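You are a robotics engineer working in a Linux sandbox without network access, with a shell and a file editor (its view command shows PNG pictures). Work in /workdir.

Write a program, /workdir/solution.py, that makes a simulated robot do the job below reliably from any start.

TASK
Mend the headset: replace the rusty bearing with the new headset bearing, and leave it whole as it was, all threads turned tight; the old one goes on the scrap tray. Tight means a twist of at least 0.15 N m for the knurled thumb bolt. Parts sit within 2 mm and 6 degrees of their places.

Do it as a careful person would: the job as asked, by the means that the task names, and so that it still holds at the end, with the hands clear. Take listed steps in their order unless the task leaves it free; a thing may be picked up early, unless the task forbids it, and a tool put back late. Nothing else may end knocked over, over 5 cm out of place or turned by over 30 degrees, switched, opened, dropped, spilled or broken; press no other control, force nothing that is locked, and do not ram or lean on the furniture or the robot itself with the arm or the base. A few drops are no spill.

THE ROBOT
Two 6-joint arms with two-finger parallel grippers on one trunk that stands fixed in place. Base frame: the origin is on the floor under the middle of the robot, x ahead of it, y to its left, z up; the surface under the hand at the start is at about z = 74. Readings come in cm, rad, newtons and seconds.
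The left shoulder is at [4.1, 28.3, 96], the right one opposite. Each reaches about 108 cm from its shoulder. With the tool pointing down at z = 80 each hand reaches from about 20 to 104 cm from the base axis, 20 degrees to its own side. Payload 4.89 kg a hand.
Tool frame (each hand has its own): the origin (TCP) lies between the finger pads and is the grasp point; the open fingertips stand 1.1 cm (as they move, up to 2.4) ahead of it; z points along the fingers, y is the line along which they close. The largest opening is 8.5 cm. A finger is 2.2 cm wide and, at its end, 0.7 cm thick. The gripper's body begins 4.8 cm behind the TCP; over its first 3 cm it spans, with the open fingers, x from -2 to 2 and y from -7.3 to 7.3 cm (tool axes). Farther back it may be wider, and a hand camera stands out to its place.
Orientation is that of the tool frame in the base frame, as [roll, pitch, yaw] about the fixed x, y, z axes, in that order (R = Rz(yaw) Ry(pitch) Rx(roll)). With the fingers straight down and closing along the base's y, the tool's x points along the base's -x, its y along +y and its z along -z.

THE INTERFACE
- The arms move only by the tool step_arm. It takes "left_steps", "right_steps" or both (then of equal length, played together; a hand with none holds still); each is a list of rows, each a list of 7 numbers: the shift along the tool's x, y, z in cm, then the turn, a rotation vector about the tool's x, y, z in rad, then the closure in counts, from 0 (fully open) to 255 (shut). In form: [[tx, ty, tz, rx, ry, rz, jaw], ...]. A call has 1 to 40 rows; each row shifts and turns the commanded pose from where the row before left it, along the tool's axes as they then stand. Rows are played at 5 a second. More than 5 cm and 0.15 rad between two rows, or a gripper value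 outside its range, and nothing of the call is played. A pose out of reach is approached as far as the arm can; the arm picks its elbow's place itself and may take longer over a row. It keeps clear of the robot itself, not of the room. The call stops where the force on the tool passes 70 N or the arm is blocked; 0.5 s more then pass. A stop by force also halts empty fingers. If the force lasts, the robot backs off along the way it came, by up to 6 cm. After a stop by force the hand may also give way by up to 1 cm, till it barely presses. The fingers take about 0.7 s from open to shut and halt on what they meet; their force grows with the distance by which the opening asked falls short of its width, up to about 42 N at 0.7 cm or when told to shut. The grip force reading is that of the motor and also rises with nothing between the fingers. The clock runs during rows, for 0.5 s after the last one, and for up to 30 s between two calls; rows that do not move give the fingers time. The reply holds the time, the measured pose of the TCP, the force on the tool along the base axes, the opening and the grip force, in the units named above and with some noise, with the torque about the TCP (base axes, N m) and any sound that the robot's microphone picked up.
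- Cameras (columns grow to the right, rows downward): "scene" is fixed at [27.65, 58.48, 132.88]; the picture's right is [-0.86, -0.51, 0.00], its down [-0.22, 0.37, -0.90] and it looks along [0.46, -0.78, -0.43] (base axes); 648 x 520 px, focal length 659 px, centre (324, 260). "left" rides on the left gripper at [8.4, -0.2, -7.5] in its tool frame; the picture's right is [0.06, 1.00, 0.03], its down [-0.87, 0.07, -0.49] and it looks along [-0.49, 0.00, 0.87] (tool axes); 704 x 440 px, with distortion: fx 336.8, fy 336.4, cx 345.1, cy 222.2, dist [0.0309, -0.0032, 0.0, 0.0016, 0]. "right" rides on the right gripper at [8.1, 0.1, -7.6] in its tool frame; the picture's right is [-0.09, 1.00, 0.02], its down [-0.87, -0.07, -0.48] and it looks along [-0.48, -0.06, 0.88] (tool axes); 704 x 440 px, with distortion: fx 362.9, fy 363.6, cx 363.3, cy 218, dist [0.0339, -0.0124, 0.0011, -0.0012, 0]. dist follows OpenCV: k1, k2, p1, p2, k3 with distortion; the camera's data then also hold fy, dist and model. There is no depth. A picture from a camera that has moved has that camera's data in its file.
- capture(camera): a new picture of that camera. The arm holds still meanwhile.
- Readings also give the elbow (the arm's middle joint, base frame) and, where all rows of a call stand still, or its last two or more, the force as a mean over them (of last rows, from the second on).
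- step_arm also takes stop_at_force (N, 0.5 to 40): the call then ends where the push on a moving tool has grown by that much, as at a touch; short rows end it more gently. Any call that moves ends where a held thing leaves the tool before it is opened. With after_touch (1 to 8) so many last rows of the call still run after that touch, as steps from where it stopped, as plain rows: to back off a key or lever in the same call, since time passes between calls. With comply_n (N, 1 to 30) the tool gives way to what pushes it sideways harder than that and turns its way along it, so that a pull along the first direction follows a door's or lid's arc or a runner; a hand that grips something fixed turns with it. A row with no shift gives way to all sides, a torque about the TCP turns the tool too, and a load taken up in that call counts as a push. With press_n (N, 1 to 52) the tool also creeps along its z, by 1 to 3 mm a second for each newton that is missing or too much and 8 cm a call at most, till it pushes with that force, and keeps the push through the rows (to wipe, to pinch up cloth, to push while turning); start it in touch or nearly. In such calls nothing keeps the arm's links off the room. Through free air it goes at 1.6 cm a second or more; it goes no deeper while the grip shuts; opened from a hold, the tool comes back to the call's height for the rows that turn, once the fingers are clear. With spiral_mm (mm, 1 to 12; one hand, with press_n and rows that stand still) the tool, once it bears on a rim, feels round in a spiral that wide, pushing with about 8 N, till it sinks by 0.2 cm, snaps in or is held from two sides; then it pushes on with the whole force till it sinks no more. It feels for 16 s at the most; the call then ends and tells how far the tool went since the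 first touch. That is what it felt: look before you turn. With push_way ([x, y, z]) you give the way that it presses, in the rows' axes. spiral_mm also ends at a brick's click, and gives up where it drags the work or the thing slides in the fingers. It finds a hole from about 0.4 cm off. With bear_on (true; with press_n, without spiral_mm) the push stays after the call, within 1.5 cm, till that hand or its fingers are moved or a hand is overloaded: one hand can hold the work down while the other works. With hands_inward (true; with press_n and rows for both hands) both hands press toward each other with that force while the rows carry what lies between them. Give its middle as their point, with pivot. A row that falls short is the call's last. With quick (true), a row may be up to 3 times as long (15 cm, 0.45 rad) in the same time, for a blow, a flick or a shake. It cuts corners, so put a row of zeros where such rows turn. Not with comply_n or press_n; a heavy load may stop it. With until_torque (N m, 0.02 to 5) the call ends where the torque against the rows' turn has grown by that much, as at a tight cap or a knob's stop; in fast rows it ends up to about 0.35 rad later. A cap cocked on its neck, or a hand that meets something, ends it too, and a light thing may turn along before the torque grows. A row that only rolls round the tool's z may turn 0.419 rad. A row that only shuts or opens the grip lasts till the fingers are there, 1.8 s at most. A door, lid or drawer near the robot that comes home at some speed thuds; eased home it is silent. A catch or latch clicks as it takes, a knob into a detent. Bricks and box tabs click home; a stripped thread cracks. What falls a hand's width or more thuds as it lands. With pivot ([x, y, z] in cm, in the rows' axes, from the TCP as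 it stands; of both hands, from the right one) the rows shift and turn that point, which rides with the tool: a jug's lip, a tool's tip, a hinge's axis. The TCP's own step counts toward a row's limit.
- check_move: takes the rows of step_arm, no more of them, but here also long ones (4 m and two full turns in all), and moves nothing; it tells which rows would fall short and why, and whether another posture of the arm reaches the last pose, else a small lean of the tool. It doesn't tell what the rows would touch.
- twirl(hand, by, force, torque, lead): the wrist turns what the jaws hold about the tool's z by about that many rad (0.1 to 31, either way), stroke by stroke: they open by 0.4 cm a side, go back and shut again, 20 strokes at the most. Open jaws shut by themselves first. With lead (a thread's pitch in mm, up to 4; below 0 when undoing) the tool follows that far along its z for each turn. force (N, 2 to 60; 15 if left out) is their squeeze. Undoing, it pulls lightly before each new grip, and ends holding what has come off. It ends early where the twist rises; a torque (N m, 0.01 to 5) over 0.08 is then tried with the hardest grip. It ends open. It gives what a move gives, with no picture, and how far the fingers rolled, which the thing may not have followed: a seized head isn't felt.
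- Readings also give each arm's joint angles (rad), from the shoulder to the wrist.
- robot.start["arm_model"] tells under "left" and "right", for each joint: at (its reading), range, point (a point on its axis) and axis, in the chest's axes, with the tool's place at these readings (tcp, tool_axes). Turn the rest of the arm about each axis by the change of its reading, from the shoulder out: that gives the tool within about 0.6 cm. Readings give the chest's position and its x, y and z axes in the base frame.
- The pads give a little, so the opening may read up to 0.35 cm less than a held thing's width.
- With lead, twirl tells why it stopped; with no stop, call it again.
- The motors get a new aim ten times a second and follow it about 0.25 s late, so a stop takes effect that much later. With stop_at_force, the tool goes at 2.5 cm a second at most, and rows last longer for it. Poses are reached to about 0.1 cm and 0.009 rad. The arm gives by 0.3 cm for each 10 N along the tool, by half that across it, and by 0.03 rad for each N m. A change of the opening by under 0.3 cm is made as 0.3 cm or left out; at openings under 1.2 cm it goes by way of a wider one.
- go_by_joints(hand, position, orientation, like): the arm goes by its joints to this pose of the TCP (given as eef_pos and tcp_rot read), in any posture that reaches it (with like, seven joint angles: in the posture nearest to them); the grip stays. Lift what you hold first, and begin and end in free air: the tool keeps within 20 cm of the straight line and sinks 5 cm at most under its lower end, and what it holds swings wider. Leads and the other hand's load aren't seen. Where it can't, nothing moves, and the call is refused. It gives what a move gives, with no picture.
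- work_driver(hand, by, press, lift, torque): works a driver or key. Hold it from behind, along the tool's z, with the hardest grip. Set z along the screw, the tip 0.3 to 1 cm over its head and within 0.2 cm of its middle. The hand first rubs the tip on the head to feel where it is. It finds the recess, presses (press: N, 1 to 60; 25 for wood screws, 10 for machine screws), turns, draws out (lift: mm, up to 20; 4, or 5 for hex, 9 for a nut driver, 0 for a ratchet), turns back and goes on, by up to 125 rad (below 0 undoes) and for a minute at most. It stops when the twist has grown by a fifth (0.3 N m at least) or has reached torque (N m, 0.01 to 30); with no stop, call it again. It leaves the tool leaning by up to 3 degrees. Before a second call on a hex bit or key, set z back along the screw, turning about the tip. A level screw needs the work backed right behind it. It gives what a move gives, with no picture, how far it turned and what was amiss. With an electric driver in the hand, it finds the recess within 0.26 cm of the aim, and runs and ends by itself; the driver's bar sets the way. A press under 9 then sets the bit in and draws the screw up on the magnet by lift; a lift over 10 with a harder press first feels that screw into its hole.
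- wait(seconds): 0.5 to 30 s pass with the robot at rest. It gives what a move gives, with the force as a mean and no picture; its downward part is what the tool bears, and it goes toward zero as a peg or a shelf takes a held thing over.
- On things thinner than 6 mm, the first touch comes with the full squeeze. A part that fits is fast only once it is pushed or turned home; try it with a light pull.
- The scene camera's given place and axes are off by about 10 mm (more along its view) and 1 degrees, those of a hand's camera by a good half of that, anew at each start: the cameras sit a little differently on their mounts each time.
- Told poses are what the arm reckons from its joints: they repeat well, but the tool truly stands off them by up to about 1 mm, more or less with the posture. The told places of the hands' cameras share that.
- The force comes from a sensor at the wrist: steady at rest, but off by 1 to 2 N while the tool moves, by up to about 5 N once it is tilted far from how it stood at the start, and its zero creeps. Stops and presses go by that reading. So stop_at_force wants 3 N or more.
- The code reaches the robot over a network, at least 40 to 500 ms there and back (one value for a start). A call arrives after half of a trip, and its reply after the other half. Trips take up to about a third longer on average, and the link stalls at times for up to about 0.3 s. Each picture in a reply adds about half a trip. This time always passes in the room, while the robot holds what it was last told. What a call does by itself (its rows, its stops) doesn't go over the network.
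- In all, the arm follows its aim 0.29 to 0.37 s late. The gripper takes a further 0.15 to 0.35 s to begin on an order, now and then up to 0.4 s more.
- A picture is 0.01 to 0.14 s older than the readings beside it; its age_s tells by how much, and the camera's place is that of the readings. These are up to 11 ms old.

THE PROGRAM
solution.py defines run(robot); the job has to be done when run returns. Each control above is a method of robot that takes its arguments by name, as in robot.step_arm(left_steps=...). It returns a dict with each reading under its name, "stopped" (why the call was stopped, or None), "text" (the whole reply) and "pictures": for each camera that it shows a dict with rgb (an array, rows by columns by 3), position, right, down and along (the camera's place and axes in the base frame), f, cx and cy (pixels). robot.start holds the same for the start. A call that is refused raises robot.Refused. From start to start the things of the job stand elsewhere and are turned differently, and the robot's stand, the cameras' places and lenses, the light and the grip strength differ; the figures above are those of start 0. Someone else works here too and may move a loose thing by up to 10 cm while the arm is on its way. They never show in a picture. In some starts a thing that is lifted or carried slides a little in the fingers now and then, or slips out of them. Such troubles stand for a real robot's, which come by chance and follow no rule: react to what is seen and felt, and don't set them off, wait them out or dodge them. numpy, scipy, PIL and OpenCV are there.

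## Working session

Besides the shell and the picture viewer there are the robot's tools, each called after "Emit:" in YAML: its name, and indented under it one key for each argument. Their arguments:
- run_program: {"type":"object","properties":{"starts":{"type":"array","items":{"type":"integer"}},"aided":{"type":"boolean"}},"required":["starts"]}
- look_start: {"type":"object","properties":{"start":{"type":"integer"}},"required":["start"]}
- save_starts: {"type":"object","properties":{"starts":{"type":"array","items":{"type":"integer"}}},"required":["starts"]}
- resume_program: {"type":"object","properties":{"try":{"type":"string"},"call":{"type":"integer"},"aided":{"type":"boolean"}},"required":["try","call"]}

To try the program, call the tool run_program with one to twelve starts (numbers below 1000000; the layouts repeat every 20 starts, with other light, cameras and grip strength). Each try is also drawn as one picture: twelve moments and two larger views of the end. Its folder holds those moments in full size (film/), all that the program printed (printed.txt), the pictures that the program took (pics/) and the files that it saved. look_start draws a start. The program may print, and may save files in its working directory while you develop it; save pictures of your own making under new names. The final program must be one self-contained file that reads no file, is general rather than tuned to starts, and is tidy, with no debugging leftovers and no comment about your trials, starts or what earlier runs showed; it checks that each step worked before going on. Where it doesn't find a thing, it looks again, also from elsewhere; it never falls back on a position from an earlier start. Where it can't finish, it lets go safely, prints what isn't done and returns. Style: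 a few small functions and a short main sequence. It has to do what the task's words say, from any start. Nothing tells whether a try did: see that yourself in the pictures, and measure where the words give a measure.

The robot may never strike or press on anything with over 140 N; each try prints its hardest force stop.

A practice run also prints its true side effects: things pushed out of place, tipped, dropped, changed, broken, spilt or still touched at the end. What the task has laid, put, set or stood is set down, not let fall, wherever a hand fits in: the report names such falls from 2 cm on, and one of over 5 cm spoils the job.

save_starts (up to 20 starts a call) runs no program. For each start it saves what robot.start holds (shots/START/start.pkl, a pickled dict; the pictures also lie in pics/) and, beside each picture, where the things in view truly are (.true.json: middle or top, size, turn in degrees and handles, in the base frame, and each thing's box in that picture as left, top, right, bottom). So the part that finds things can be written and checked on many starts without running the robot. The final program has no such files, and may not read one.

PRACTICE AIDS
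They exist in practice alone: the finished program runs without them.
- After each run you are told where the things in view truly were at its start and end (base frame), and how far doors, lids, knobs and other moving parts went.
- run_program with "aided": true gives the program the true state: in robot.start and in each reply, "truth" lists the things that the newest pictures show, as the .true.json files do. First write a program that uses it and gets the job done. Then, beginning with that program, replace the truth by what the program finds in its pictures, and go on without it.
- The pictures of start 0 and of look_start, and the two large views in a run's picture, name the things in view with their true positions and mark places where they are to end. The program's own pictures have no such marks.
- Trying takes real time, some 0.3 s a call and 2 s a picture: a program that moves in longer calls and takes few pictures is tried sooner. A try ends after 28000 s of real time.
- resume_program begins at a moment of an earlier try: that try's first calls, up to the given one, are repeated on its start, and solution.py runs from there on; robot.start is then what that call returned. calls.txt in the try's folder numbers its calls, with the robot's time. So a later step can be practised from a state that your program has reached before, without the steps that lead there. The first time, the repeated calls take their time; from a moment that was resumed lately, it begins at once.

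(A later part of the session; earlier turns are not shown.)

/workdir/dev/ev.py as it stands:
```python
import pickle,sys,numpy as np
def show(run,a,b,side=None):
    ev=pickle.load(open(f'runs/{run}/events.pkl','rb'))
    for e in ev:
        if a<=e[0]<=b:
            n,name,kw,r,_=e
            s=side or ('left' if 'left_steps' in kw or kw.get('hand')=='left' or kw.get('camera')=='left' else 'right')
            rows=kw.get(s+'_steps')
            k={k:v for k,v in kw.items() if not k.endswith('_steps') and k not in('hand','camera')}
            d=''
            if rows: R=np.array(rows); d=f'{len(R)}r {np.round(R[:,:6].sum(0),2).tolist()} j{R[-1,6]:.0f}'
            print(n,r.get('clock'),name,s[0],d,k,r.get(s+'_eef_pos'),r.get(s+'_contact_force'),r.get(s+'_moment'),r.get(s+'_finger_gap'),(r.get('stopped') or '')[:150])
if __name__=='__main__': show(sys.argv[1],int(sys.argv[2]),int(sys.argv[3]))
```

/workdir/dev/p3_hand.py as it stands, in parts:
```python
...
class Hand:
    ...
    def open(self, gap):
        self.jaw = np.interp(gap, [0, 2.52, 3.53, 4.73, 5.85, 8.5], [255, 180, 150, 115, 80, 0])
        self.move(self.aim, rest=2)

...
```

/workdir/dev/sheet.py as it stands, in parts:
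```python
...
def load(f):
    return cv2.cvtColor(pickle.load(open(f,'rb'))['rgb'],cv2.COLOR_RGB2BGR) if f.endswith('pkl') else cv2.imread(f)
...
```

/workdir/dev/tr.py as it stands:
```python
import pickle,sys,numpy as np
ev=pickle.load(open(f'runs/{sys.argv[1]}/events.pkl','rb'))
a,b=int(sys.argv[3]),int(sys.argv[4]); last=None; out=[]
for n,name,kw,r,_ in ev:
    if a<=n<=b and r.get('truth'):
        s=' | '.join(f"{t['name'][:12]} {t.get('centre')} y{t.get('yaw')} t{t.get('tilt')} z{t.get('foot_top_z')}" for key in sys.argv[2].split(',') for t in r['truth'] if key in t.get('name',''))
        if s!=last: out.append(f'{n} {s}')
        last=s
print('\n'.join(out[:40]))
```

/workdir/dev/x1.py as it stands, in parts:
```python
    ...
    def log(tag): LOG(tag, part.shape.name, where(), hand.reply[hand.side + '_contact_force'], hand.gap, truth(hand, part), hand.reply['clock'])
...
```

Emit:
run_program:
  starts: [60,61,62,63,64,65,66,67,68,70]
  aided: true

```text
start 60: the program ran to its end; ended at 1259 s after 541 calls; force stops 3, the hardest at 110 N; side effects: short stem is still touched; picture: runs/009_start60/film.png
truly, at the start (base frame, cm): headset bearing middle [82.9, 2.2, 76.5], turned 86.0 degrees; head tube middle [63.3, -5.4, 84.5], turned -105.0 degrees; bearing cover middle [62.9, -7.0, 89.5], turned -105.0 degrees; headset spacer middle [62.9, -7.1, 90.5], turned -105.0 degrees; handlebar stem middle [62.4, -9.1, 93.1], turned -105.0 degrees; top cap middle [62.9, -7.1, 95.1], turned -105.0 degrees; knurled thumb bolt middle [62.9, -7.0, 95.2], turned -105.0 degrees; scrap tray middle [95.1, 8.3, 75.4], turned -115.0 degrees; fork stand middle [62.9, -7.0, 85.1], turned -105.0 degrees; headset board middle [61.8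, -8.1, 76.2], turned -89.0 degrees
truly, at the end (base frame, cm): headset bearing middle [62.9, -7.0, 80.2], turned 72.0 degrees; head tube middle [63.7, -5.6, 84.5], turned -118.0 degrees; bearing cover middle [62.9, -7.0, 89.5], turned -119.0 degrees; headset spacer middle [62.9, -7.0, 90.6], turned -118.0 degrees; handlebar stem middle [61.9, -8.9, 93.1], turned -118.0 degrees; top cap middle [62.9, -7.0, 95.1], turned -111.0 degrees; knurled thumb bolt middle [68.6, -34.3, 76.1], turned -88.0 degrees; rusty bearing middle [94.8, 8.3, 74.8], turned -104.0 degrees; scrap tray middle [95.1, 8.3, 75.4], turned -115.0 degrees; fork stand middle [62.9, -7.0, 85.1], turned -105.0 degrees; headset board middle [61.8, -8.0, 76.2], turned -89.0 degrees; headset leaflet middle [95.5, -42.8, 87.4], turned -88.0 degrees
Not done: the thumb bolt was not found

start 61: the program ran to its end; ended at 1251 s after 556 calls; force stops 0; side effects: none; picture: runs/009_start61/film.png
truly, at the start (base frame, cm): headset bearing middle [74.0, -9.9, 76.5], turned 89.0 degrees; head tube middle [52.5, -21.7, 84.6], turned -77.0 degrees; bearing cover middle [52.8, -23.3, 89.5], turned -77.0 degrees; headset spacer middle [52.8, -23.3, 90.6], turned -77.0 degrees; handlebar stem middle [53.3, -25.4, 93.2], turned -77.0 degrees; top cap middle [52.8, -23.3, 95.1], turned -77.0 degrees; knurled thumb bolt middle [52.8, -23.3, 95.3], turned -77.0 degrees; scrap tray middle [95.2, -7.1, 75.5], turned -178.0 degrees; fork stand middle [52.8, -23.3, 85.2], turned -77.0 degrees
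truly, at the end (base frame, cm): headset bearing middle [52.8, -23.2, 80.3], turned 88.0 degrees; head tube middle [52.5, -21.6, 84.6], turned -78.0 degrees; bearing cover middle [52.8, -23.3, 89.5], turned -86.0 degrees; headset spacer middle [52.9, -23.2, 90.6], turned -73.0 degrees; handlebar stem middle [53.5, -25.3, 93.2], turned -72.0 degrees; top cap middle [52.8, -23.3, 95.1], turned -71.0 degrees; knurled thumb bolt middle [52.9, -23.3, 95.3], turned -69.0 degrees; rusty bearing middle [95.0, -6.8, 74.9], turned -81.0 degrees; scrap tray middle [95.2, -7.1, 75.5], turned -178.0 degrees; fork stand middle [52.9, -23.3, 85.2], turned -77.0 degrees; headset board middle [50.9, -25.0, 76.3], turned -94.0 degrees
done

start 62: the program ran to its end; ended at 1260 s after 556 calls; force stops 0; side effects: none; picture: runs/009_start62/film.png
truly, at the start (base frame, cm): headset bearing middle [80.9, 5.5, 77.2], turned 95.0 degrees; head tube middle [64.5, -8.1, 85.3], turned -91.0 degrees; bearing cover middle [64.5, -9.8, 90.2], turned -91.0 degrees; headset spacer middle [64.5, -9.8, 91.3], turned -91.0 degrees; handlebar stem middle [64.5, -12.0, 93.9], turned -91.0 degrees; top cap middle [64.5, -9.8, 95.8], turned -91.0 degrees; knurled thumb bolt middle [64.5, -9.8, 96.0], turned -91.0 degrees; scrap tray middle [96.4, 9.8, 76.1], turned -161.0 degrees
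truly, at the end (base frame, cm): headset bearing middle [64.4, -9.8, 81.0], turned 101.0 degrees; head tube middle [64.3, -8.2, 85.3], turned -85.0 degrees; handlebar stem middle [64.3, -11.9, 93.9], turned -93.0 degrees; top cap middle [64.5, -9.8, 95.8], turned -85.0 degrees; knurled thumb bolt middle [64.5, -9.8, 96.0], turned 92.0 degrees; rusty bearing middle [96.2, 9.6, 75.6], turned -93.0 degrees; scrap tray middle [96.4, 9.8, 76.1], turned -161.0 degrees
done

start 63: the program ran to its end; ended at 332 s after 49 calls; force stops 0; side effects: none; picture: runs/009_start63/film.png
truly, at the start (base frame, cm): headset bearing middle [76.1, 0.6, 76.2], turned 95.0 degrees; head tube middle [60.7, -10.5, 84.3], turned -85.0 degrees; bearing cover middle [60.9, -12.1, 89.3], turned -85.0 degrees; headset spacer middle [60.9, -12.1, 90.3], turned -85.0 degrees; handlebar stem middle [61.1, -14.3, 92.9], turned -85.0 degrees; top cap middle [60.9, -12.1, 94.9], turned -85.0 degrees; knurled thumb bolt middle [60.9, -12.1, 95.0], turned -85.0 degrees; scrap tray middle [79.9, 16.0, 75.2], turned 110.0 degrees; fork stand middle [60.9, -12.1, 84.9], turned -85.0 degrees; headset board middle [57.1, -13.7, 76.0], turned -82.0 degrees
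truly, at the end (base frame, cm): headset bearing middle [76.1, 0.6, 76.2], turned 95.0 degrees; head tube middle [60.7, -10.5, 84.3], turned -85.0 degrees; bearing cover middle [60.9, -12.2, 89.3], turned -85.0 degrees; headset spacer middle [60.9, -12.2, 90.3], turned -85.0 degrees; handlebar stem middle [61.1, -14.3, 92.9], turned -85.0 degrees; top cap middle [60.8, -12.2, 94.9], turned -84.0 degrees; knurled thumb bolt middle [60.9, -12.2, 95.5], turned -44.0 degrees; scrap tray middle [79.9, 16.0, 75.2], turned 110.0 degrees; fork stand middle [60.9, -12.2, 84.9], turned -85.0 degrees; headset board middle [57.1, -13.7, 76.0], turned -82.0 degrees
Not done: the thumb bolt does not come off

start 64: the program ran to its end; ended at 1455 s after 556 calls; force stops 0; side effects: none; picture: runs/009_start64/film.png
truly, at the start (base frame, cm): headset bearing middle [72.0, 3.9, 75.6], turned 88.0 degrees; head tube middle [51.2, -9.0, 83.7], turned -109.0 degrees; bearing cover middle [50.7, -10.6, 88.6], turned -109.0 degrees; headset spacer middle [50.7, -10.6, 89.7], turned -109.0 degrees; handlebar stem middle [50.0, -12.6, 92.3], turned -109.0 degrees; top cap middle [50.7, -10.6, 94.2], turned -109.0 degrees; knurled thumb bolt middle [50.7, -10.6, 94.4], turned -109.0 degrees; scrap tray middle [85.4, 4.7, 74.5], turned -132.0 degrees; fork stand middle [50.7, -10.6, 84.2], turned -109.0 degrees
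truly, at the end (base frame, cm): headset bearing middle [50.8, -10.5, 79.4], turned 87.0 degrees; head tube middle [51.3, -9.0, 83.7], turned -110.0 degrees; bearing cover middle [50.8, -10.5, 88.6], turned -105.0 degrees; headset spacer middle [50.8, -10.5, 89.7], turned -110.0 degrees; handlebar stem middle [50.1, -12.6, 92.3], turned -109.0 degrees; top cap middle [50.8, -10.5, 94.2], turned -109.0 degrees; knurled thumb bolt middle [50.7, -10.5, 94.4], turned -101.0 degrees; rusty bearing middle [85.3, 4.9, 74.0], turned -111.0 degrees; scrap tray middle [85.4, 4.7, 74.5], turned -132.0 degrees; yellow cycling jersey middle [56.0, -66.5, 76.7], its own corners (two of the hem, then the upper outer ends) [[58.2, -72.6, 73.4], [53.7, -67.4, 73.4], [57.4, -56.0, 73.4], [60.0, -64.2, 73.3]], the middle of its top edge [58.2, -65.0, 80.9], 17% lying open
done

start 65: the program ran to its end; ended at 1233 s after 575 calls; force stops 0; side effects: none; picture: runs/009_start65/film.png
truly, at the start (base frame, cm): headset bearing middle [76.9, 3.6, 77.3], turned 87.0 degrees; head tube middle [56.7, -5.8, 85.4], turned -79.0 degrees; bearing cover middle [57.0, -7.5, 90.4], turned -79.0 degrees; headset spacer middle [57.0, -7.5, 91.4], turned -79.0 degrees; handlebar stem middle [57.4, -9.6, 94.0], turned -79.0 degrees; top cap middle [57.0, -7.5, 96.0], turned -79.0 degrees; knurled thumb bolt middle [57.0, -7.5, 96.1], turned -79.0 degrees; scrap tray middle [88.4, 8.1, 76.3], turned 150.0 degrees; fork stand middle [57.0, -7.5, 86.0], turned -79.0 degrees; headset leaflet middle [84.4, -24.8, 88.3], turned -95.0 degrees; headset board middle [55.3, -9.0, 77.1], turned -94.0 degrees
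truly, at the end (base frame, cm): headset bearing middle [57.0, -7.4, 81.1], turned 87.0 degrees; head tube middle [56.7, -5.8, 85.4], turned -79.0 degrees; handlebar stem middle [57.5, -9.5, 94.0], turned -79.0 degrees; top cap middle [57.1, -7.4, 96.0], turned -71.0 degrees; knurled thumb bolt middle [57.0, -7.4, 96.1], turned -75.0 degrees; rusty bearing middle [88.1, 8.0, 75.7], turned -82.0 degrees; scrap tray middle [88.4, 8.1, 76.3], turned 150.0 degrees; yellow cycling jersey middle [59.7, -66.5, 78.5], its own corners (two of the hem, then the upper outer ends) [[61.9, -72.6, 75.1], [57.4, -67.4, 75.1], [61.3, -56.0, 75.1], [63.8, -64.3, 75.1]], the middle of its top edge [62.0, -65.1, 82.7], 17% lying open
done

start 66: the program ran to its end; ended at 691 s after 277 calls; force stops 0; side effects: fork stand is still touched; picture: runs/009_start66/film.png
truly, at the start (base frame, cm): headset bearing middle [79.0, -1.5, 76.5], turned 93.0 degrees; head tube middle [60.8, -8.9, 84.6], turned -92.0 degrees; bearing cover middle [60.8, -10.6, 89.5], turned -92.0 degrees; headset spacer middle [60.8, -10.6, 90.5], turned -92.0 degrees; handlebar stem middle [60.7, -12.7, 93.1], turned -92.0 degrees; top cap middle [60.8, -10.6, 95.1], turned -92.0 degrees; knurled thumb bolt middle [60.8, -10.6, 95.2], turned -92.0 degrees; scrap tray middle [91.6, 12.5, 75.4], turned -124.0 degrees; fork stand middle [60.8, -10.6, 85.1], turned -92.0 degrees; headset board middle [57.8, -13.7, 76.2], turned -82.0 degrees
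truly, at the end (base frame, cm): headset bearing middle [79.0, -1.5, 76.5], turned 93.0 degrees; head tube middle [60.8, -9.2, 84.6], turned -94.0 degrees; bearing cover middle [62.4, -5.5, 78.9], turned 87.0 degrees; headset spacer middle [45.2, -9.0, 75.9], turned -95.0 degrees; handlebar stem middle [46.0, -19.5, 77.3], turned -100.0 degrees; top cap middle [59.4, -31.1, 75.9], turned -90.0 degrees; knurled thumb bolt middle [68.1, -28.4, 77.8], turned 86.0 degrees; scrap tray middle [91.6, 12.5, 75.4], turned -124.0 degrees; fork stand middle [60.7, -10.9, 85.1], turned -93.0 degrees; headset board middle [57.9, -13.7, 76.2], turned -82.0 degrees; headset leaflet middle [92.5, -34.9, 87.4], turned -79.0 degrees
Not done: the bearing cover is not in the hand

start 67: the program ran to its end; ended at 1468 s after 564 calls; force stops 0; side effects: none; picture: runs/009_start67/film.png
truly, at the start (base frame, cm): headset bearing middle [76.4, -1.6, 75.5], turned 90.0 degrees; head tube middle [58.9, -8.6, 83.6], turned -64.0 degrees; bearing cover middle [59.6, -10.1, 88.5], turned -64.0 degrees; headset spacer middle [59.6, -10.1, 89.6], turned -64.0 degrees; handlebar stem middle [60.6, -12.1, 92.2], turned -64.0 degrees; top cap middle [59.6, -10.1, 94.1], turned -64.0 degrees; knurled thumb bolt middle [59.6, -10.1, 94.3], turned -64.0 degrees; scrap tray middle [91.0, 6.6, 74.4], turned -42.0 degrees
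truly, at the end (base frame, cm): headset bearing middle [59.7, -10.1, 79.3], turned 89.0 degrees; head tube middle [59.0, -8.6, 83.6], turned -65.0 degrees; bearing cover middle [59.7, -10.1, 88.6], turned -65.0 degrees; handlebar stem middle [60.6, -12.0, 92.2], turned -63.0 degrees; top cap middle [59.7, -10.0, 94.2], turned -55.0 degrees; knurled thumb bolt middle [59.6, -10.1, 94.3], turned 116.0 degrees; rusty bearing middle [90.8, 6.5, 73.9], turned -65.0 degrees; scrap tray middle [91.0, 6.6, 74.4], turned -42.0 degrees
done

start 68: the program ran to its end; ended at 613 s after 277 calls; force stops 0; side effects: fork stand is still touched; picture: runs/009_start68/film.png
truly, at the start (base frame, cm): headset bearing middle [76.8, 8.1, 76.9], turned 91.0 degrees; head tube middle [60.7, -3.2, 85.0], turned -97.0 degrees; bearing cover middle [60.5, -4.8, 89.9], turned -97.0 degrees; headset spacer middle [60.5, -4.8, 91.0], turned -97.0 degrees; handlebar stem middle [60.2, -6.9, 93.6], turned -97.0 degrees; top cap middle [60.5, -4.8, 95.5], turned -97.0 degrees; knurled thumb bolt middle [60.5, -4.8, 95.7], turned -97.0 degrees; scrap tray middle [89.2, 10.6, 75.8], turned 165.0 degrees; fork stand middle [60.5, -4.8, 85.5], turned -97.0 degrees; headset board middle [56.4, -3.8, 76.6], turned -78.0 degrees
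truly, at the end (base frame, cm): headset bearing middle [76.8, 8.1, 76.9], turned 91.0 degrees; head tube middle [61.0, -3.5, 85.0], turned -98.0 degrees; bearing cover middle [61.6, 7.8, 76.2], turned 57.0 degrees; headset spacer middle [43.4, 0.0, 76.3], turned -98.0 degrees; handlebar stem middle [44.7, -10.5, 77.7], turned -102.0 degrees; top cap middle [59.1, -21.3, 76.3], turned -97.0 degrees; knurled thumb bolt middle [67.5, -17.8, 78.2], turned 83.0 degrees; scrap tray middle [89.2, 10.6, 75.8], turned 165.0 degrees; fork stand middle [60.9, -5.1, 85.5], turned -97.0 degrees; headset board middle [56.4, -3.8, 76.6], turned -78.0 degrees; headset leaflet middle [89.2, -32.2, 87.8], turned -90.0 degrees
Not done: the bearing cover is not in the hand

start 70: the program ran to its end; ended at 777 s after 275 calls; force stops 0; side effects: fork stand is still touched; headset cover is still touched; picture: runs/009_start70/film.png
truly, at the start (base frame, cm): headset bearing middle [87.7, 0.6, 76.5], turned 88.0 degrees; head tube middle [69.6, -9.2, 84.6], turned -74.0 degrees; bearing cover middle [70.0, -10.8, 89.6], turned -74.0 degrees; headset spacer middle [70.0, -10.8, 90.6], turned -74.0 degrees; handlebar stem middle [70.6, -12.8, 93.2], turned -74.0 degrees; top cap middle [70.0, -10.8, 95.2], turned -74.0 degrees; knurled thumb bolt middle [70.0, -10.8, 95.3], turned -74.0 degrees; scrap tray middle [98.4, 9.7, 75.5], turned 92.0 degrees
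truly, at the end (base frame, cm): headset bearing middle [87.7, 0.6, 76.5], turned 88.0 degrees; head tube middle [69.6, -9.2, 84.6], turned -74.0 degrees; bearing cover middle [70.0, -11.1, 94.9], turned -71.0 degrees; headset spacer middle [54.8, -6.4, 76.0], turned -74.0 degrees; handlebar stem middle [55.4, -17.0, 77.4], turned -77.0 degrees; top cap middle [65.9, -30.3, 75.9], turned -65.0 degrees; knurled thumb bolt middle [74.9, -28.7, 77.9], turned -73.0 degrees; scrap tray middle [98.4, 9.7, 75.5], turned 92.0 degrees; fork stand middle [70.0, -10.8, 85.2], turned -74.0 degrees; headset board middle [66.7, -12.7, 76.3], turned -89.0 degrees; headset leaflet middle [98.2, -29.5, 87.4], turned -97.0 degrees
Not done: the bearing cover is not in the hand
```

```bash
cd /workdir; cat > dev/tl.py <<'E'
import re,sys
for s in sys.argv[1:]:
    print('==',s); cur=''
    for l in open(f'runs/{s}/log.txt'):
        m=re.match(r'(\d+) TRIAL (.*) (spiral|comply) \[(.*)\]',l)
        if m:
            if cur: print(cur)
            o=[float(x) for x in m[4].split()]; cur=f'{m[1]} {m[2][-7:]} {m[3][0]}{(o[0]**2+o[1]**2)**.5:.2f}:'; continue
        m=re.match(r'\d+ (touch|spiral|comply|seat|press \d+) .*?\[(.*?)\] \[(.*?)\] \S+ \[(.*)\] (\S+)',l)
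        if m:
            w=[float(x) for x in m[2].split()]; t=m[4].rstrip(')').split(',')[-1].strip() if m[4] else '?'
            f=[round(float(x)) for x in m[3].split(',')]
            cur+=f' {m[1][:2]+m[1][6:]}({w[0]*100:.0f},{w[1]*100:.0f};{w[2]:.2f}'+(f' t{t}' if t not in'0' else '')+(f' F{f[0]},{f[1]}' if max(abs(f[0]),abs(f[1]))>3 else '')+')'
    print(cur)
E
python3 dev/tl.py 009_start6{0,1,2,4} ; grep -h "^[0-9]*     " runs/009_*/log.txt | cut -d' ' -f2- | sed 's/[0-9.]\+/N/g' | sort | uniq -c
```

```text
== 009_start60
54 mb bolt s0.00: to(-3,-4;2.67 t1) sp(30,-117;0.43 t35) se(30,-117;0.43 t35)
74 top cap s0.14: to(-16,-10;0.34) sp(-0,-6;-0.03 t1) se(-1,-7;-0.03 t1)
92 top cap s0.26: to(10,16;0.37) sp(3,12;0.03) se(2,12;0.04)
129 stem s0.14: to(5,-3;3.65) sp(-2,-1;-0.04 F-4,2) se(-1,-1;-0.04 F-4,2)
147 stem s0.25: to(38,-0;3.76) sp(4,-5;0.00) se(4,-5;0.00)
184 spacer s0.14: to(13,7;4.84) sp(6,-7;-0.02) se(6,-7;-0.02)
202 spacer s0.25: to(3,27;4.94) sp(3,-0;4.06 t6) se(4,-1;3.84 t4) pr10(5,-4;0.84 t3) pr20(10,-0;-0.08)
242 g cover s0.14: to(6,-3;5.62) sp(4,-1;0.01 t1) se(6,-0;0.01 t1)
260 g cover s0.25: to(23,-5;5.86) sp(7,-1;0.01) se(7,-1;0.02)
297 ad tube s0.14: to(8,-14;14.32) to(4,-7;5.93) to(6,-7;0.10) se(6,-7;0.01)
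318 ad tube s0.25: to(-6,-32;14.26) to(-1,-22;6.56 t1 F3,4) sp(-10,-16;0.02) se(-12,-16;0.03)
384 bearing s0.00: to(-18,-6;14.93) sp(6,12;6.92 t3) se(3,18;-0.07 t1)
410 ad tube s0.00: to(8,-12;14.23) to(6,-15;6.35) sp(2,-11;0.18 t1) to(3,-11;0.18 t1) se(3,-10;0.17 t1) pr10(11,2;0.07 t1)
438 g cover s0.00: to(3,-6;5.67 t1) sp(12,-10;-0.00 t1) se(11,-10;-0.00 t1)
462 spacer s0.00: to(3,-8;4.46) se(3,-6;0.03)
486 stem s0.00: to(7,-10;3.52) sp(8,-6;-0.07) se(8,-6;-0.07)
510 top cap s0.00: to(1,-0;0.35) sp(-2,-6;-0.04) se(-3,-6;-0.05)
== 009_start61
53 mb bolt s0.00: to(2,-2;2.15) se(-6,2;0.23)
73 top cap s0.14: to(-17,-9;0.35) sp(-8,-4;-0.02) se(-7,-4;-0.02)
91 top cap s0.25: to(16,10;0.35) sp(7,-2;0.01) se(7,-2;0.01)
128 stem s0.14: to(7,-7;3.56 t1) sp(4,-2;-0.05 F-1,6) se(4,-1;-0.05 F0,5)
146 stem s0.25: to(9,-46;3.69) sp(7,-2;-0.05) se(7,-2;-0.05)
183 spacer s0.14: to(-6,1;4.38) se(-4,1;0.00)
201 spacer s0.25: to(-7,-27;4.94) sp(1,4;0.02 t1) se(3,6;0.02 t1)
238 g cover s0.14: to(12,-2;5.78 t2) sp(1,-0;-0.01) se(1,-1;0.00)
256 g cover s0.25: to(-13,-25;5.87 t1) sp(10,-9;5.32 t15) se(10,-10;5.31 t15) pr10(10,-9;5.30 t15) pr20(10,-9;5.29 t15 F-4,0) pr30(13,-6;3.97 t15 F-6,-1) pr45(23,-4;0.83 t14 F-6,-1)
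299 ad tube s0.14: to(17,10;14.29) to(13,6;6.48) sp(5,2;0.02) se(5,2;0.03)
319 ad tube s0.25: to(4,-33;14.33 t1) to(1,-35;14.34) sp(-1,13;6.49 t3) sp(-8,11;0.56 t1) to(-11,10;0.58 t1) sp(-6,14;0.02 F10,7) se(-4,14;0.03)
388 bearing s0.00: to(2,1;14.36) se(6,-3;-0.08)
413 ad tube s0.00: to(-0,-5;14.22) to(14,-11;6.45 t1) sp(-3,-5;0.55 t1) to(-3,-5;0.55 t1) sp(-0,-2;0.21 t1) sp(-1,9;0.07 t1) se(-2,10;0.07 t1)
442 g cover s0.00: to(6,-10;5.36) se(0,-7;0.15) pr10(-0,-9;-0.02)
467 spacer s0.00: to(6,-5;4.88) sp(6,-19;0.02) se(8,-19;0.02)
491 stem s0.00: to(9,-2;3.46 t1) sp(10,-3;-0.02 F-5,-4) se(11,-2;-0.02)
515 top cap s0.00: to(9,8;0.33) sp(4,-6;-0.04) se(4,-6;-0.04)
539 mb bolt s0.00: to(3,-1;1.77) sp(8,-0;0.06) to(8,-0;0.06) se(9,-1;0.06)
== 009_start62
53 mb bolt s0.00: to(7,9;2.04 t1) se(3,12;0.17 t1)
73 top cap s0.14: to(6,-4;0.35) sp(9,-1;-0.01 t1) se(10,1;-0.01 t1)
91 top cap s0.25: to(9,-23;0.38) sp(1,-2;0.03 t1) se(0,-2;0.03 t1)
128 stem s0.14: to(-14,-15;3.73) sp(5,3;-0.03) se(5,4;-0.03)
146 stem s0.25: to(22,10;3.75) sp(3,1;-0.00) se(4,2;-0.00)
183 spacer s0.14: to(5,7;4.46 t1) se(4,9;0.02)
201 spacer s0.25: to(5,-12;4.83) sp(4,-6;0.02) se(4,-7;0.02)
238 g cover s0.14: to(15,8;5.82) sp(6,1;0.04) se(5,1;0.04)
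256 g cover s0.25: to(-19,-14;5.86) sp(7,5;0.02) se(7,5;0.02)
293 ad tube s0.14: to(7,-15;14.29) to(6,-7;6.38) sp(4,6;-0.06 F0,14) se(4,5;-0.07)
313 ad tube s0.25: to(-14,22;14.17 t1) to(-12,20;6.54 t1) sp(3,5;0.59 t1) to(3,5;0.60 t1) sp(4,11;0.01) se(3,10;0.02)
382 bearing s0.00: to(-16,-21;14.92) sp(-1,21;6.90 t1) se(-4,20;-0.03 t1)
408 ad tube s0.00: to(4,-5;14.20) to(6,-10;5.81) to(6,-13;0.36) sp(-1,-4;0.29 t1 F7,-8) sp(-10,12;0.23) se(-9,13;0.23) pr10(-9,13;0.22) pr20(0,13;0.17 t1) pr30(10,8;-0.11 F-6,-3)
440 g cover s0.00: to(5,-4;5.25 F5,-1) se(4,-3;0.21) pr10(3,-3;0.19) pr20(3,-2;0.14) pr30(7,-0;-0.10 t1 F-2,-4)
467 spacer s0.00: to(2,-2;4.31) se(3,-3;0.02)
491 stem s0.00: to(4,-2;3.10) se(3,-4;0.02)
515 top cap s0.00: to(1,-0;0.33) sp(9,0;-0.01 t1) se(9,1;-0.02 t1)
539 mb bolt s0.00: to(9,13;1.96) sp(11,-12;0.08) to(11,-12;0.08) se(11,-12;0.08)
== 009_start64
54 mb bolt s0.00: to(1,-4;2.11 t1) se(3,-3;0.36 t1)
74 top cap s0.14: to(10,-3;0.37) sp(10,3;-0.01 t1) se(10,3;-0.02)
92 top cap s0.25: to(-17,2;0.34) sp(-2,7;-0.02 t1) se(-2,7;-0.01)
129 stem s0.14: to(-3,-2;3.48 t1) sp(-0,-2;-0.03) se(-1,-2;-0.03)
147 stem s0.25: to(6,26;3.75) sp(-2,3;0.02) se(-2,3;0.02)
184 spacer s0.14: to(-5,-3;4.77) sp(-6,-8;-0.01 F3,13) se(-5,-9;-0.01)
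202 spacer s0.25: to(22,-5;4.94) sp(-7,-3;-0.03) se(-8,-3;-0.03)
239 g cover s0.14: to(-5,-1;5.25 t2) se(-6,-4;-0.03 t2)
257 g cover s0.25: to(24,-9;5.88) sp(-1,1;0.00) se(-0,1;-0.01)
294 ad tube s0.14: to(16,-5;14.22) to(22,-7;6.57) sp(5,-0;0.00) se(5,-1;0.01)
314 ad tube s0.25: to(24,-22;14.28) to(15,-15;6.51) sp(8,-25;0.56 t1) to(9,-26;0.56 t1) sp(-11,-17;-0.07) se(-11,-16;-0.07)
382 bearing s0.00: to(-3,-1;14.83) sp(-3,1;6.87 F-3,-4) se(-4,-1;-0.05)
408 ad tube s0.00: to(2,5;14.30) to(2,6;6.54 t1) sp(-14,-2;0.59 t2) to(-13,-2;0.60 t2) sp(-6,7;0.29 t1) sp(-7,12;0.30) se(-7,12;0.29) pr10(-5,13;0.27) pr20(3,21;0.20 t1) pr30(9,21;-0.08 t1)
440 g cover s0.00: to(-3,-5;5.70) sp(-7,-6;0.25 t1) se(-7,-7;0.25 t1) pr10(-5,-6;0.24 t1) pr20(-5,-5;0.24 t1 F-6,-2) pr30(-3,-5;-0.04 t1 F-7,-3)
467 spacer s0.00: to(-2,-8;4.35) se(-1,-6;0.05)
491 stem s0.00: to(-2,-5;3.17) se(3,-5;0.04)
515 top cap s0.00: to(0,-1;0.31) sp(-2,-6;-0.02 t1) se(-1,-7;-0.02 t1)
539 mb bolt s0.00: to(5,2;1.83) sp(-3,-6;0.08) to(-3,-6;0.08) se(-3,-6;0.08)
      4     ['the left tool went since the first touch: [N, N, -N]']
     29     ['the right tool went since the first touch: [-N, -N, -N]', 'stopped in row N (right hand): it sank and bears again, or is held from two sides; the commanded pose is now the measured one']
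      1     ['the right tool went since the first touch: [-N, -N, -N]']
      3     ['the right tool went since the first touch: [-N, -N, N]', 'stopped in row N (right hand): it sank and bears again, or is held from two sides; the commanded pose is now the measured one']
      1     ['the right tool went since the first touch: [-N, -N, N]']
     19     ['the right tool went since the first touch: [-N, N, -N]', 'stopped in row N (right hand): it sank and bears again, or is held from two sides; the commanded pose is now the measured one']
      3     ['the right tool went since the first touch: [-N, N, -N]']
     18     ['the right tool went since the first touch: [N, -N, -N]', 'stopped in row N (right hand): it sank and bears again, or is held from two sides; the commanded pose is now the measured one']
      4     ['the right tool went since the first touch: [N, -N, -N]']
      1     ['the right tool went since the first touch: [N, -N, N]', 'stopped in row N (right hand): it sank and bears again, or is held from two sides; the commanded pose is now the measured one']
     26     ['the right tool went since the first touch: [N, N, -N]', 'stopped in row N (right hand): it sank and bears again, or is held from two sides; the commanded pose is now the measured one']
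      5     ['the right tool went since the first touch: [N, N, -N]']
      2     ['the right tool went since the first touch: [N, N, N]', 'stopped in row N (right hand): it sank and bears again, or is held from two sides; the commanded pose is now the measured one']
      1     []
```

```bash
cd /workdir && python3 dev/tl.py 009_start6{5,7} | grep -v "top cap\|spacer"; python3 dev/tl.py 009_start6{6,8} 009_start70 | grep  "==\|cover"; for s in 61 62 64 65 67; do grep "twirl\| top " runs/009_start$s/log.txt | grep -v "top cap" | cut -c1-330; done; python3 dev/ev.py 009_start63 44 49;  python3 dev/ev.py 009_start60 54 60
```

```text
== 009_start65
53 mb bolt s0.00: to(-1,-4;2.05 t1) se(3,-1;-0.05 t1)
128 stem s0.14: to(-41,-8;3.76) sp(4,6;0.00) se(3,7;0.00)
146 stem s0.25: to(-25,16;3.76) sp(2,2;-0.01) se(2,2;-0.01)
238 g cover s0.14: to(-6,3;5.16) se(-5,4;0.01)
256 g cover s0.25: to(-4,-26;5.81) sp(-6,-10;5.31 t24) se(-7,-10;5.31 t24) pr10(-7,-10;5.30 t24) pr20(-7,-10;5.29 t24 F-4,-2) pr30(-4,-5;3.45 t25 F-4,-2) pr45(2,-6;0.92 t33 F-10,-6)
299 ad tube s0.14: to(-6,8;14.28) to(-6,7;6.37) sp(4,5;-0.05) se(4,4;-0.03)
319 ad tube s0.26: to(-21,13;14.27) to(-11,7;6.43 t1) sp(-12,6;0.02) se(-10,5;0.02)
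385 bearing s0.00: to(-13,-27;14.93) sp(-7,9;6.89 t1) se(-9,10;-0.01)
411 ad tube s0.00: to(-4,2;14.28) to(2,-5;5.97) to(5,2;0.23) sp(4,3;0.22) sp(5,5;0.20 t1) se(5,5;0.20 t1) pr10(10,4;0.18) pr20(13,7;0.17) pr30(9,5;-0.14 F-18,-8)
443 g cover s0.00: to(-4,-1;5.19) se(-2,-3;0.21) pr10(-1,-2;0.21) pr20(2,1;0.18 F-4,-2) pr30(3,6;-0.12 F-7,-4)
510 stem s0.00: to(14,24;3.74) sp(2,0;-0.02) se(2,-1;-0.02)
558 mb bolt s0.00: to(2,8;1.93 t1) sp(-6,-7;0.06) to(-6,-7;0.06) se(-6,-7;0.06)
== 009_start67
53 mb bolt s0.00: to(-11,1;2.11 t1) se(-14,0;0.17 t1)
128 stem s0.14: to(-2,-3;3.31 t1) se(-0,-4;0.45) pr10(0,-5;-0.03 F-1,4)
147 stem s0.25: to(-14,-2;3.61) sp(-6,1;-0.04 F-8,-7) se(-5,1;-0.03)
239 g cover s0.14: to(3,5;5.71) sp(1,3;0.01) se(1,3;0.01)
257 g cover s0.25: to(17,17;5.84) sp(2,1;-0.02) se(2,1;-0.02)
294 ad tube s0.14: to(-10,-15;14.24) to(-12,-22;6.53) sp(-16,2;-0.02) se(-15,-0;-0.01)
314 ad tube s0.25: to(29,8;14.26) to(13,6;6.50) sp(15,16;0.53 t1) to(14,16;0.54 t1) sp(3,2;-0.06) se(4,-0;-0.05)
382 bearing s0.00: to(-28,-6;14.94) sp(-5,5;6.93 t2) se(-1,7;-0.08)
408 ad tube s0.00: to(-8,5;14.24) to(4,-6;6.34) sp(-2,-8;0.33) to(-3,-7;0.33) sp(1,1;0.26) sp(10,-2;0.13 F-2,4) se(7,-8;0.11) pr10(8,-5;0.11 F-2,4) pr20(11,-5;0.08) pr30(17,-9;-0.10 F-4,0)
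440 g cover s0.00: to(-2,-6;5.28) se(0,-5;0.07)
489 stem s0.00: to(-2,-5;3.19) se(-3,-3;0.09) pr10(-2,-3;0.08) pr20(-1,-3;0.07)
547 mb bolt s0.00: to(2,0;1.25) to(0,-5;0.07) se(0,-5;0.07)
== 009_start66
238 g cover s0.14: to(10,20;5.69 t7) sp(6,17;5.36 t23) se(6,17;5.36 t23) pr10(6,17;5.35 t23) pr20(6,18;5.35 t23) pr30(8,19;3.74 t24) pr45(15,15;0.71 t33 F-7,-5)
261 g cover s0.25: to(-15,-18;5.23 t34) se(-18,-23;2.91 t34) pr10(-11,-29;2.83 t34) pr20(-11,-30;2.83 t34 F-3,-6) pr30(-1,-20;2.70 t34) pr45(-1,-8;0.83 t34)
== 009_start68
238 g cover s0.14: to(-4,19;5.84 t2) sp(4,12;5.37 t21) se(4,12;5.37 t21) pr10(3,12;5.37 t21) pr20(4,14;5.35 t22 F-4,-2) pr30(7,22;3.77 t23) pr45(8,16;0.71 t30 F-7,-4)
261 g cover s0.25: to(25,-21;5.23 t32) se(26,-21;2.89 t32) pr10(33,-32;2.83 t32 F4,-4) pr20(34,-31;2.82 t32 F1,-5) pr30(36,-20;2.72 t32 F0,-4) pr45(40,-3;0.59 t32)
== 009_start70
240 g cover s0.14: to(20,17;5.84) sp(-3,2;-0.02) se(-3,2;-0.03)
258 g cover s0.25: to(3,-23;5.79 t5) sp(-1,-11;5.42 t19) se(-1,-11;5.41 t19) pr10(-1,-11;5.41 t19 F-4,-3) pr20(0,-12;5.39 t20) pr30(-2,-10;3.44 t21) pr45(6,-4;0.70 t26 F-7,-2)
544 twirl [ 52.87 -23.23  98.72] ['chest position: [0.0, -0.02, 96.0]', 'chest axes: [[1.0, 0.0, 0.0], [0.0, 1.0, 0.0], [0.0, 0.0, 1.0]]', 'fingers rolled: 20.071', 'strokes: 7']
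545 twirl [ 52.81 -23.23  98.65] ['chest axes: [[1.0, 0.0, 0.0], [0.0, 1.0, 0.0], [0.0, 0.0, 1.0]]', 'fingers rolled: 14.486', 'strokes: 7', 'stopped: the twist at the wrist rose to the torque asked for']
552 top -0.03
544 twirl [64.44 -9.79 99.36] ['chest position: [0.01, 0.01, 96.01]', 'chest axes: [[1.0, 0.0, 0.0], [0.0, 1.0, 0.0], [0.0, 0.0, 1.0]]', 'fingers rolled: 19.548', 'strokes: 7']
545 twirl [64.44 -9.75 99.24] ['chest axes: [[1.0, 0.0, 0.0], [0.0, 1.0, 0.0], [0.0, 0.0, 1.0]]', 'fingers rolled: 14.783', 'strokes: 7', 'stopped: the twist at the wrist rose to the torque asked for']
552 top 0.02
544 twirl [ 50.72 -10.55  97.85] ['chest position: [0.0, -0.02, 96.01]', 'chest axes: [[1.0, 0.0, 0.0], [0.0, 1.0, 0.0], [0.0, 0.0, 1.0]]', 'fingers rolled: 19.199', 'strokes: 7']
545 twirl [ 50.72 -10.51  97.76] ['chest axes: [[1.0, 0.0, 0.0], [0.0, 1.0, 0.0], [0.0, 0.0, 1.0]]', 'fingers rolled: 14.8', 'strokes: 7', 'stopped: the twist at the wrist rose to the torque asked for']
552 top -0.01
563 twirl [57.07 -7.42 99.62] ['chest position: [-0.0, -0.01, 96.0]', 'chest axes: [[1.0, 0.0, 0.0], [0.0, 1.0, 0.0], [0.0, 0.0, 1.0]]', 'fingers rolled: 19.722', 'strokes: 7']
564 twirl [57.03 -7.43 99.61] ['chest axes: [[1.0, 0.0, 0.0], [0.0, 1.0, 0.0], [0.0, 0.0, 1.0]]', 'fingers rolled: 14.783', 'strokes: 8', 'stopped: the twist at the wrist rose to the torque asked for']
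571 top 0.00
552 twirl [ 59.66 -10.04  97.78] ['chest position: [0.01, 0.02, 96.0]', 'chest axes: [[1.0, 0.0, 0.0], [0.0, 1.0, 0.0], [0.0, 0.0, 1.0]]', 'fingers rolled: 20.071', 'strokes: 7']
553 twirl [ 59.57 -10.05  97.63] ['chest axes: [[1.0, 0.0, 0.0], [0.0, 1.0, 0.0], [0.0, 0.0, 1.0]]', 'fingers rolled: 14.277', 'strokes: 7', 'stopped: the twist at the wrist rose to the torque asked for']
560 top -0.03
44 76.9 step_arm r 1r [-0.04, 0.02, 0.06, 0.0, 0.0, 0.0] j136 {'stop_at_force': 6} [60.93, -12.11, 98.3] [-0.5, 0.5, 0.7] [-0.09, -0.06, 0.01] 3.98 
45 77.8 step_arm r 1r [-0.04, 0.01, 0.23, 0.0, 0.0, 0.0] j136 {'stop_at_force': 6} [60.87, -11.98, 98.04] [-0.3, -0.2, 0.4] [0.01, -0.04, 0.0] 3.98 
46 151.6 twirl r  {'by': -25, 'force': 30, 'lead': -1.0} [60.89, -12.04, 98.24] [-0.4, -0.3, 0.1] [0.02, -0.06, -0.01] 3.71 
47 215.6 twirl r  {'by': -25, 'force': 30, 'lead': -1.0} [60.82, -12.01, 98.36] [0.0, 0.0, 0.5] [0.0, -0.01, 0.0] 3.71 
48 291.1 twirl r  {'by': -25, 'force': 30, 'lead': -1.0} [60.89, -12.07, 98.6] [-0.2, -0.2, 0.3] [0.02, -0.02, 0.02] 3.63 
49 332.4 twirl r  {'by': -25, 'force': 30, 'lead': -1.0} [60.92, -12.07, 98.72] [0.1, 0.3, 0.3] [-0.05, 0.0, 0.0] 3.67 it turns too hard, or the strokes slip, at about 0.48 N m
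54 None capture r  {} None None None None 
55 345.2 step_arm r 10r [0.0, 0.0, 1.26, 0.0, 0.0, 0.0] j255 {'stop_at_force': 4} [70.02, -24.17, 83.61] [0.0, 0.4, 0.7] [-0.06, -0.03, 0.02] 2.52 stopped in row 8 (right hand): the force on the tool changed by as much as was asked; the commanded pose now lies on the row's line, as far along as t
56 363.7 step_arm r 3r [0, 0, 0, 0, 0, 0] j255 {'press_n': 10, 'push_way': [0.0, 0.0, 1.0], 'spiral_mm': 4} [70.41, -24.98, 81.36] [-0.3, 0.8, 0.6] [-0.09, 0.0, 0.02] 2.52 stopped in row 3 (right hand): it sank and bears again, or is held from two sides; the commanded pose is now the measured one
57 365.2 step_arm r 6r [-0.05, 0.0, 0.73, 0.0, 0.0, 0.0] j255 {'stop_at_force': 4} [70.41, -24.98, 81.36] [0.0, 0.7, 0.6] [-0.1, 0.0, 0.02] 2.52 stopped in row 3 (right hand): the force on the tool changed by as much as was asked; the commanded pose now lies on the row's line, as far along as t
58 367.2 step_arm r 3r [0.0, 0.0, 0.0, 0.0, 0.0, 0.0] j139 {} [70.41, -24.98, 81.36] [-0.6, 0.4, -0.4] [-0.09, -0.05, 0.01] 3.87 
59 368.7 step_arm r 3r [0.26, -0.02, -3.99, 0.0, 0.0, 0.0] j139 {} [70.39, -25.0, 85.35] [-0.5, 0.6, -0.7] [-0.1, -0.07, 0.0] 3.87 
60 370.8 step_arm r 3r [0.0, 0.0, 0.0, 0.0, 0.0, 0.0] j111 {} [70.4, -25.0, 85.37] [-0.2, 0.5, -0.8] [-0.09, -0.04, 0.0] 4.88 
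```

```bash
cd /workdir && cat > dev/slides.py <<'E'
import pickle,sys,glob,numpy as np
from scipy.spatial.transform import Rotation as R
for d in sys.argv[1:]:
    ev=pickle.load(open(f'{d}/events.pkl','rb')); prev={}
    for n,name,kw,r,_ in ev:
        if name=='capture' or not r.get('truth'): continue
        for s in('left','right'):
            p=np.array(r[s+'_eef_pos']); A=R.from_euler('xyz',r[s+'_tcp_rot']).as_matrix(); g=r[s+'_finger_gap']
            held=r[s+'_grasp_force']>15 and g>2
            T={t['name']:t for t in r['truth'] if 'centre' in t}
            was=prev.get(s)
            if was and was[0] in T and 'stop_at_force' not in kw and 'press_n' not in kw and name=='step_arm' and s+'_steps' in kw and kw[s+'_steps'][-1][6]==255 or was and was[0] in T and kw.get('stop_at_force')==30:
                t=T[was[0]]; q=(np.array(t['centre'])-p)@A
                if np.linalg.norm(q-was[1])>0.2 or abs(t['tilt']-was[2])>2: print(d[5:],n,s[0],was[0],np.round(q-was[1],2),'tilt',was[2],t['tilt'],'gap',g,t['centre'],np.round(np.array(kw[s+'_steps'])[:,:3].sum(0),1),(r['stopped'] or '')[:90],r.get('sound',''))
            prev[s]=None
            if held:
                W={'top cap':3.47,'handlebar stem':3.89,'headset spacer':3.61,'bearing cover':4.68,'head tube':4.8,'rusty bearing':4.08,'headset bearing':4.08,'knurled thumb bolt':2.5}
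                c=[(abs(W[k]-g)*20+np.linalg.norm(np.array(t['centre'])-p)*.2,k) for k,t in T.items() if k in W and abs(W[k]-g)<.2 and np.linalg.norm(np.array(t['centre'])-p)<8]
                if c: k=min(c)[1]; prev[s]=(k,(np.array(T[k]['centre'])-p)@A,T[k]['tilt'])
E
python3 dev/slides.py runs/007_* runs/009_*; python3 dev/ev.py 007_start40 178 183; python3 dev/tr.py 007_start40 rusty 176 190; python3 dev/tr.py 009_start63 "knurled,top cap" 44 50;  python3 -c "
import pickle
ev=pickle.load(open('runs/009_start63/events.pkl','rb'))
for e in ev:
    if e[1]=='twirl': print(e[3]['text'].split('\n')[-3:])"; head -3 runs/009_start63/log.txt
```

```text
007_start40 180 l rusty bearing [0.27 0.08 0.22] tilt 0 3 gap 4.03 [94.7, 8.3, 98.2] [-18.7  26.2  14.6]  
007_start40 181 l rusty bearing [10.27  2.33 17.21] tilt 3 41 gap 0.65 [97.9, 9.6, 76.6] [13.7  0.  17.6] stopped in row 1 (left hand): the held thing left the tool; the commanded pose is now the  
007_start41 97 r handlebar stem [0.03 0.01 0.1 ] tilt 0 4 gap 3.88 [39.2, -28.3, 100.2] [-0.3 14.4 -0. ]  
007_start47 52 r knurled thumb bolt [0.2  0.11 0.05] tilt 2 1 gap 2.52 [59.5, -10.0, 99.3] [0. 0. 0.]  
007_start47 53 r knurled thumb bolt [-0.18 -0.13 -0.08] tilt 1 1 gap 2.52 [67.9, -27.5, 99.1] [ 10.6 -13.4   0.3]  
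007_start47 133 r bearing cover [-0.01  0.02  0.03] tilt 0 3 gap 4.68 [59.6, -10.1, 97.6] [ 0.   0.  -7.2]  
007_start52 176 l rusty bearing [0.04 0.07 0.03] tilt 0 3 gap 4.08 [55.7, -5.8, 98.5] [-10.    0.  -12.8]  
007_start58 97 r handlebar stem [-1.13  2.25 22.49] tilt 0 0 gap 0.0 [41.6, -7.9, 77.3] [ 0.2 15.2 -0. ] stopped in row 5 (right hand): the held thing left the tool; the commanded pose is now the 
009_start61 275 r head tube [ 0.06 -0.03  1.13] tilt 0 0 gap 4.88 [52.5, -21.7, 84.6] [ 0.   0.  -1.5]  
009_start65 275 r head tube [-0.17 -0.05  1.05] tilt 0 0 gap 4.77 [56.7, -5.8, 85.4] [ 0.   0.  -1.5]  
009_start65 276 r bearing cover [ 0.01 -0.26  0.11] tilt 37 38 gap 4.8 [57.1, -7.9, 104.1] [ 0.   0.  -7.3]  
009_start66 257 r head tube [0.07 0.02 1.1 ] tilt 0 0 gap 4.67 [60.9, -8.9, 84.6] [ 0.   0.  -1.5]  
009_start68 257 r head tube [-0.01 -0.03  1.06] tilt 0 0 gap 4.84 [60.7, -3.2, 85.0] [ 0.   0.  -1.5]  
178 463.5 step_arm l 11r [-9.97, 0.0, -12.76, 0.0, 0.0, 0.0] j255 {} [62.3, -6.97, 100.62] [0.8, -0.3, -1.2] [-0.05, 0.07, 0.01] 4.03 
179 None capture l  {} None None None None 
180 466.4 step_arm l 10r [-18.72, 26.22, 14.59, 0.0, 0.0, 0.0] j255 {} [94.14, 8.33, 100.86] [0.1, 0.1, -1.1] [-0.08, 0.03, 0.01] 4.03 
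181 467.1 step_arm l 8r [13.73, 0.0, 17.57, 0.0, 0.0, 0.0] j255 {} [94.16, 8.32, 99.14] [0.4, 0.2, -1.0] [-0.07, 0.04, 0.0] 0.65 stopped in row 1 (left hand): the held thing left the tool; the commanded pose is now the measured one
176 rusty bearin [62.9, -7.1, 80.7] y-105.0 t0 z[80.3, 81.1]
177 rusty bearin [62.9, -7.1, 82.2] y-105.0 t0 z[81.8, 82.5]
178 rusty bearin [62.9, -7.1, 98.3] y-105.0 t0 z[98.0, 98.7]
179 rusty bearin [62.9, -7.1, 98.4] y-105.0 t0 z[98.0, 98.8]
180 rusty bearin [94.7, 8.3, 98.2] y-103.0 t3 z[97.7, 98.7]
181 rusty bearin [97.9, 9.6, 76.6] y16.0 t41 z[74.4, 78.8]
44 knurled thum [60.9, -12.1, 95.0] y-85.0 t0 z[93.0, 97.0] | top cap [60.9, -12.1, 94.9] y-85.0 t0 z[94.3, 95.4]
46 knurled thum [60.9, -12.1, 95.2] y-14.0 t0 z[93.2, 97.2] | top cap [60.9, -12.1, 94.9] y-85.0 t0 z[94.3, 95.4]
47 knurled thum [60.9, -12.1, 95.4] y-15.0 t0 z[93.4, 97.4] | top cap [60.9, -12.1, 94.9] y-85.0 t0 z[94.3, 95.4]
48 knurled thum [60.9, -12.1, 95.5] y-152.0 t0 z[93.5, 97.5] | top cap [60.9, -12.2, 94.9] y-85.0 t0 z[94.3, 95.4]
49 knurled thum [60.9, -12.2, 95.5] y-44.0 t0 z[93.5, 97.5] | top cap [60.8, -12.2, 94.9] y-84.0 t0 z[94.3, 95.4]
['chest axes: [[1.0, 0.0, 0.0], [0.0, 1.0, 0.0], [0.0, 0.0, 1.0]]', 'fingers rolled: -13.788', 'strokes: 6']
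['chest axes: [[1.0, 0.0, 0.0], [0.0, 1.0, 0.0], [0.0, 0.0, 1.0]]', 'fingers rolled: -12.566', 'strokes: 5']
['chest axes: [[1.0, 0.0, 0.0], [0.0, 1.0, 0.0], [0.0, 0.0, 1.0]]', 'fingers rolled: -10.437', 'strokes: 6']
['fingers rolled: -2.304', 'strokes: 5', 'stopped: it turns too hard, or the strokes slip, at about 0.48 N m']
17 survey [-0.66 -0.26  0.48 -0.13  0.26 -0.41] [ 60.92 -12.07  75.01 -84.47] 0.75
32 survey [-0.39  0.09 -0.37 -0.12  0.03  0.19] [ 60.88 -12.08  74.97 -84.78] 0.76
37 locate bolt holder [ 67.21 -28.55  78.01   0.  ] 1.00
```

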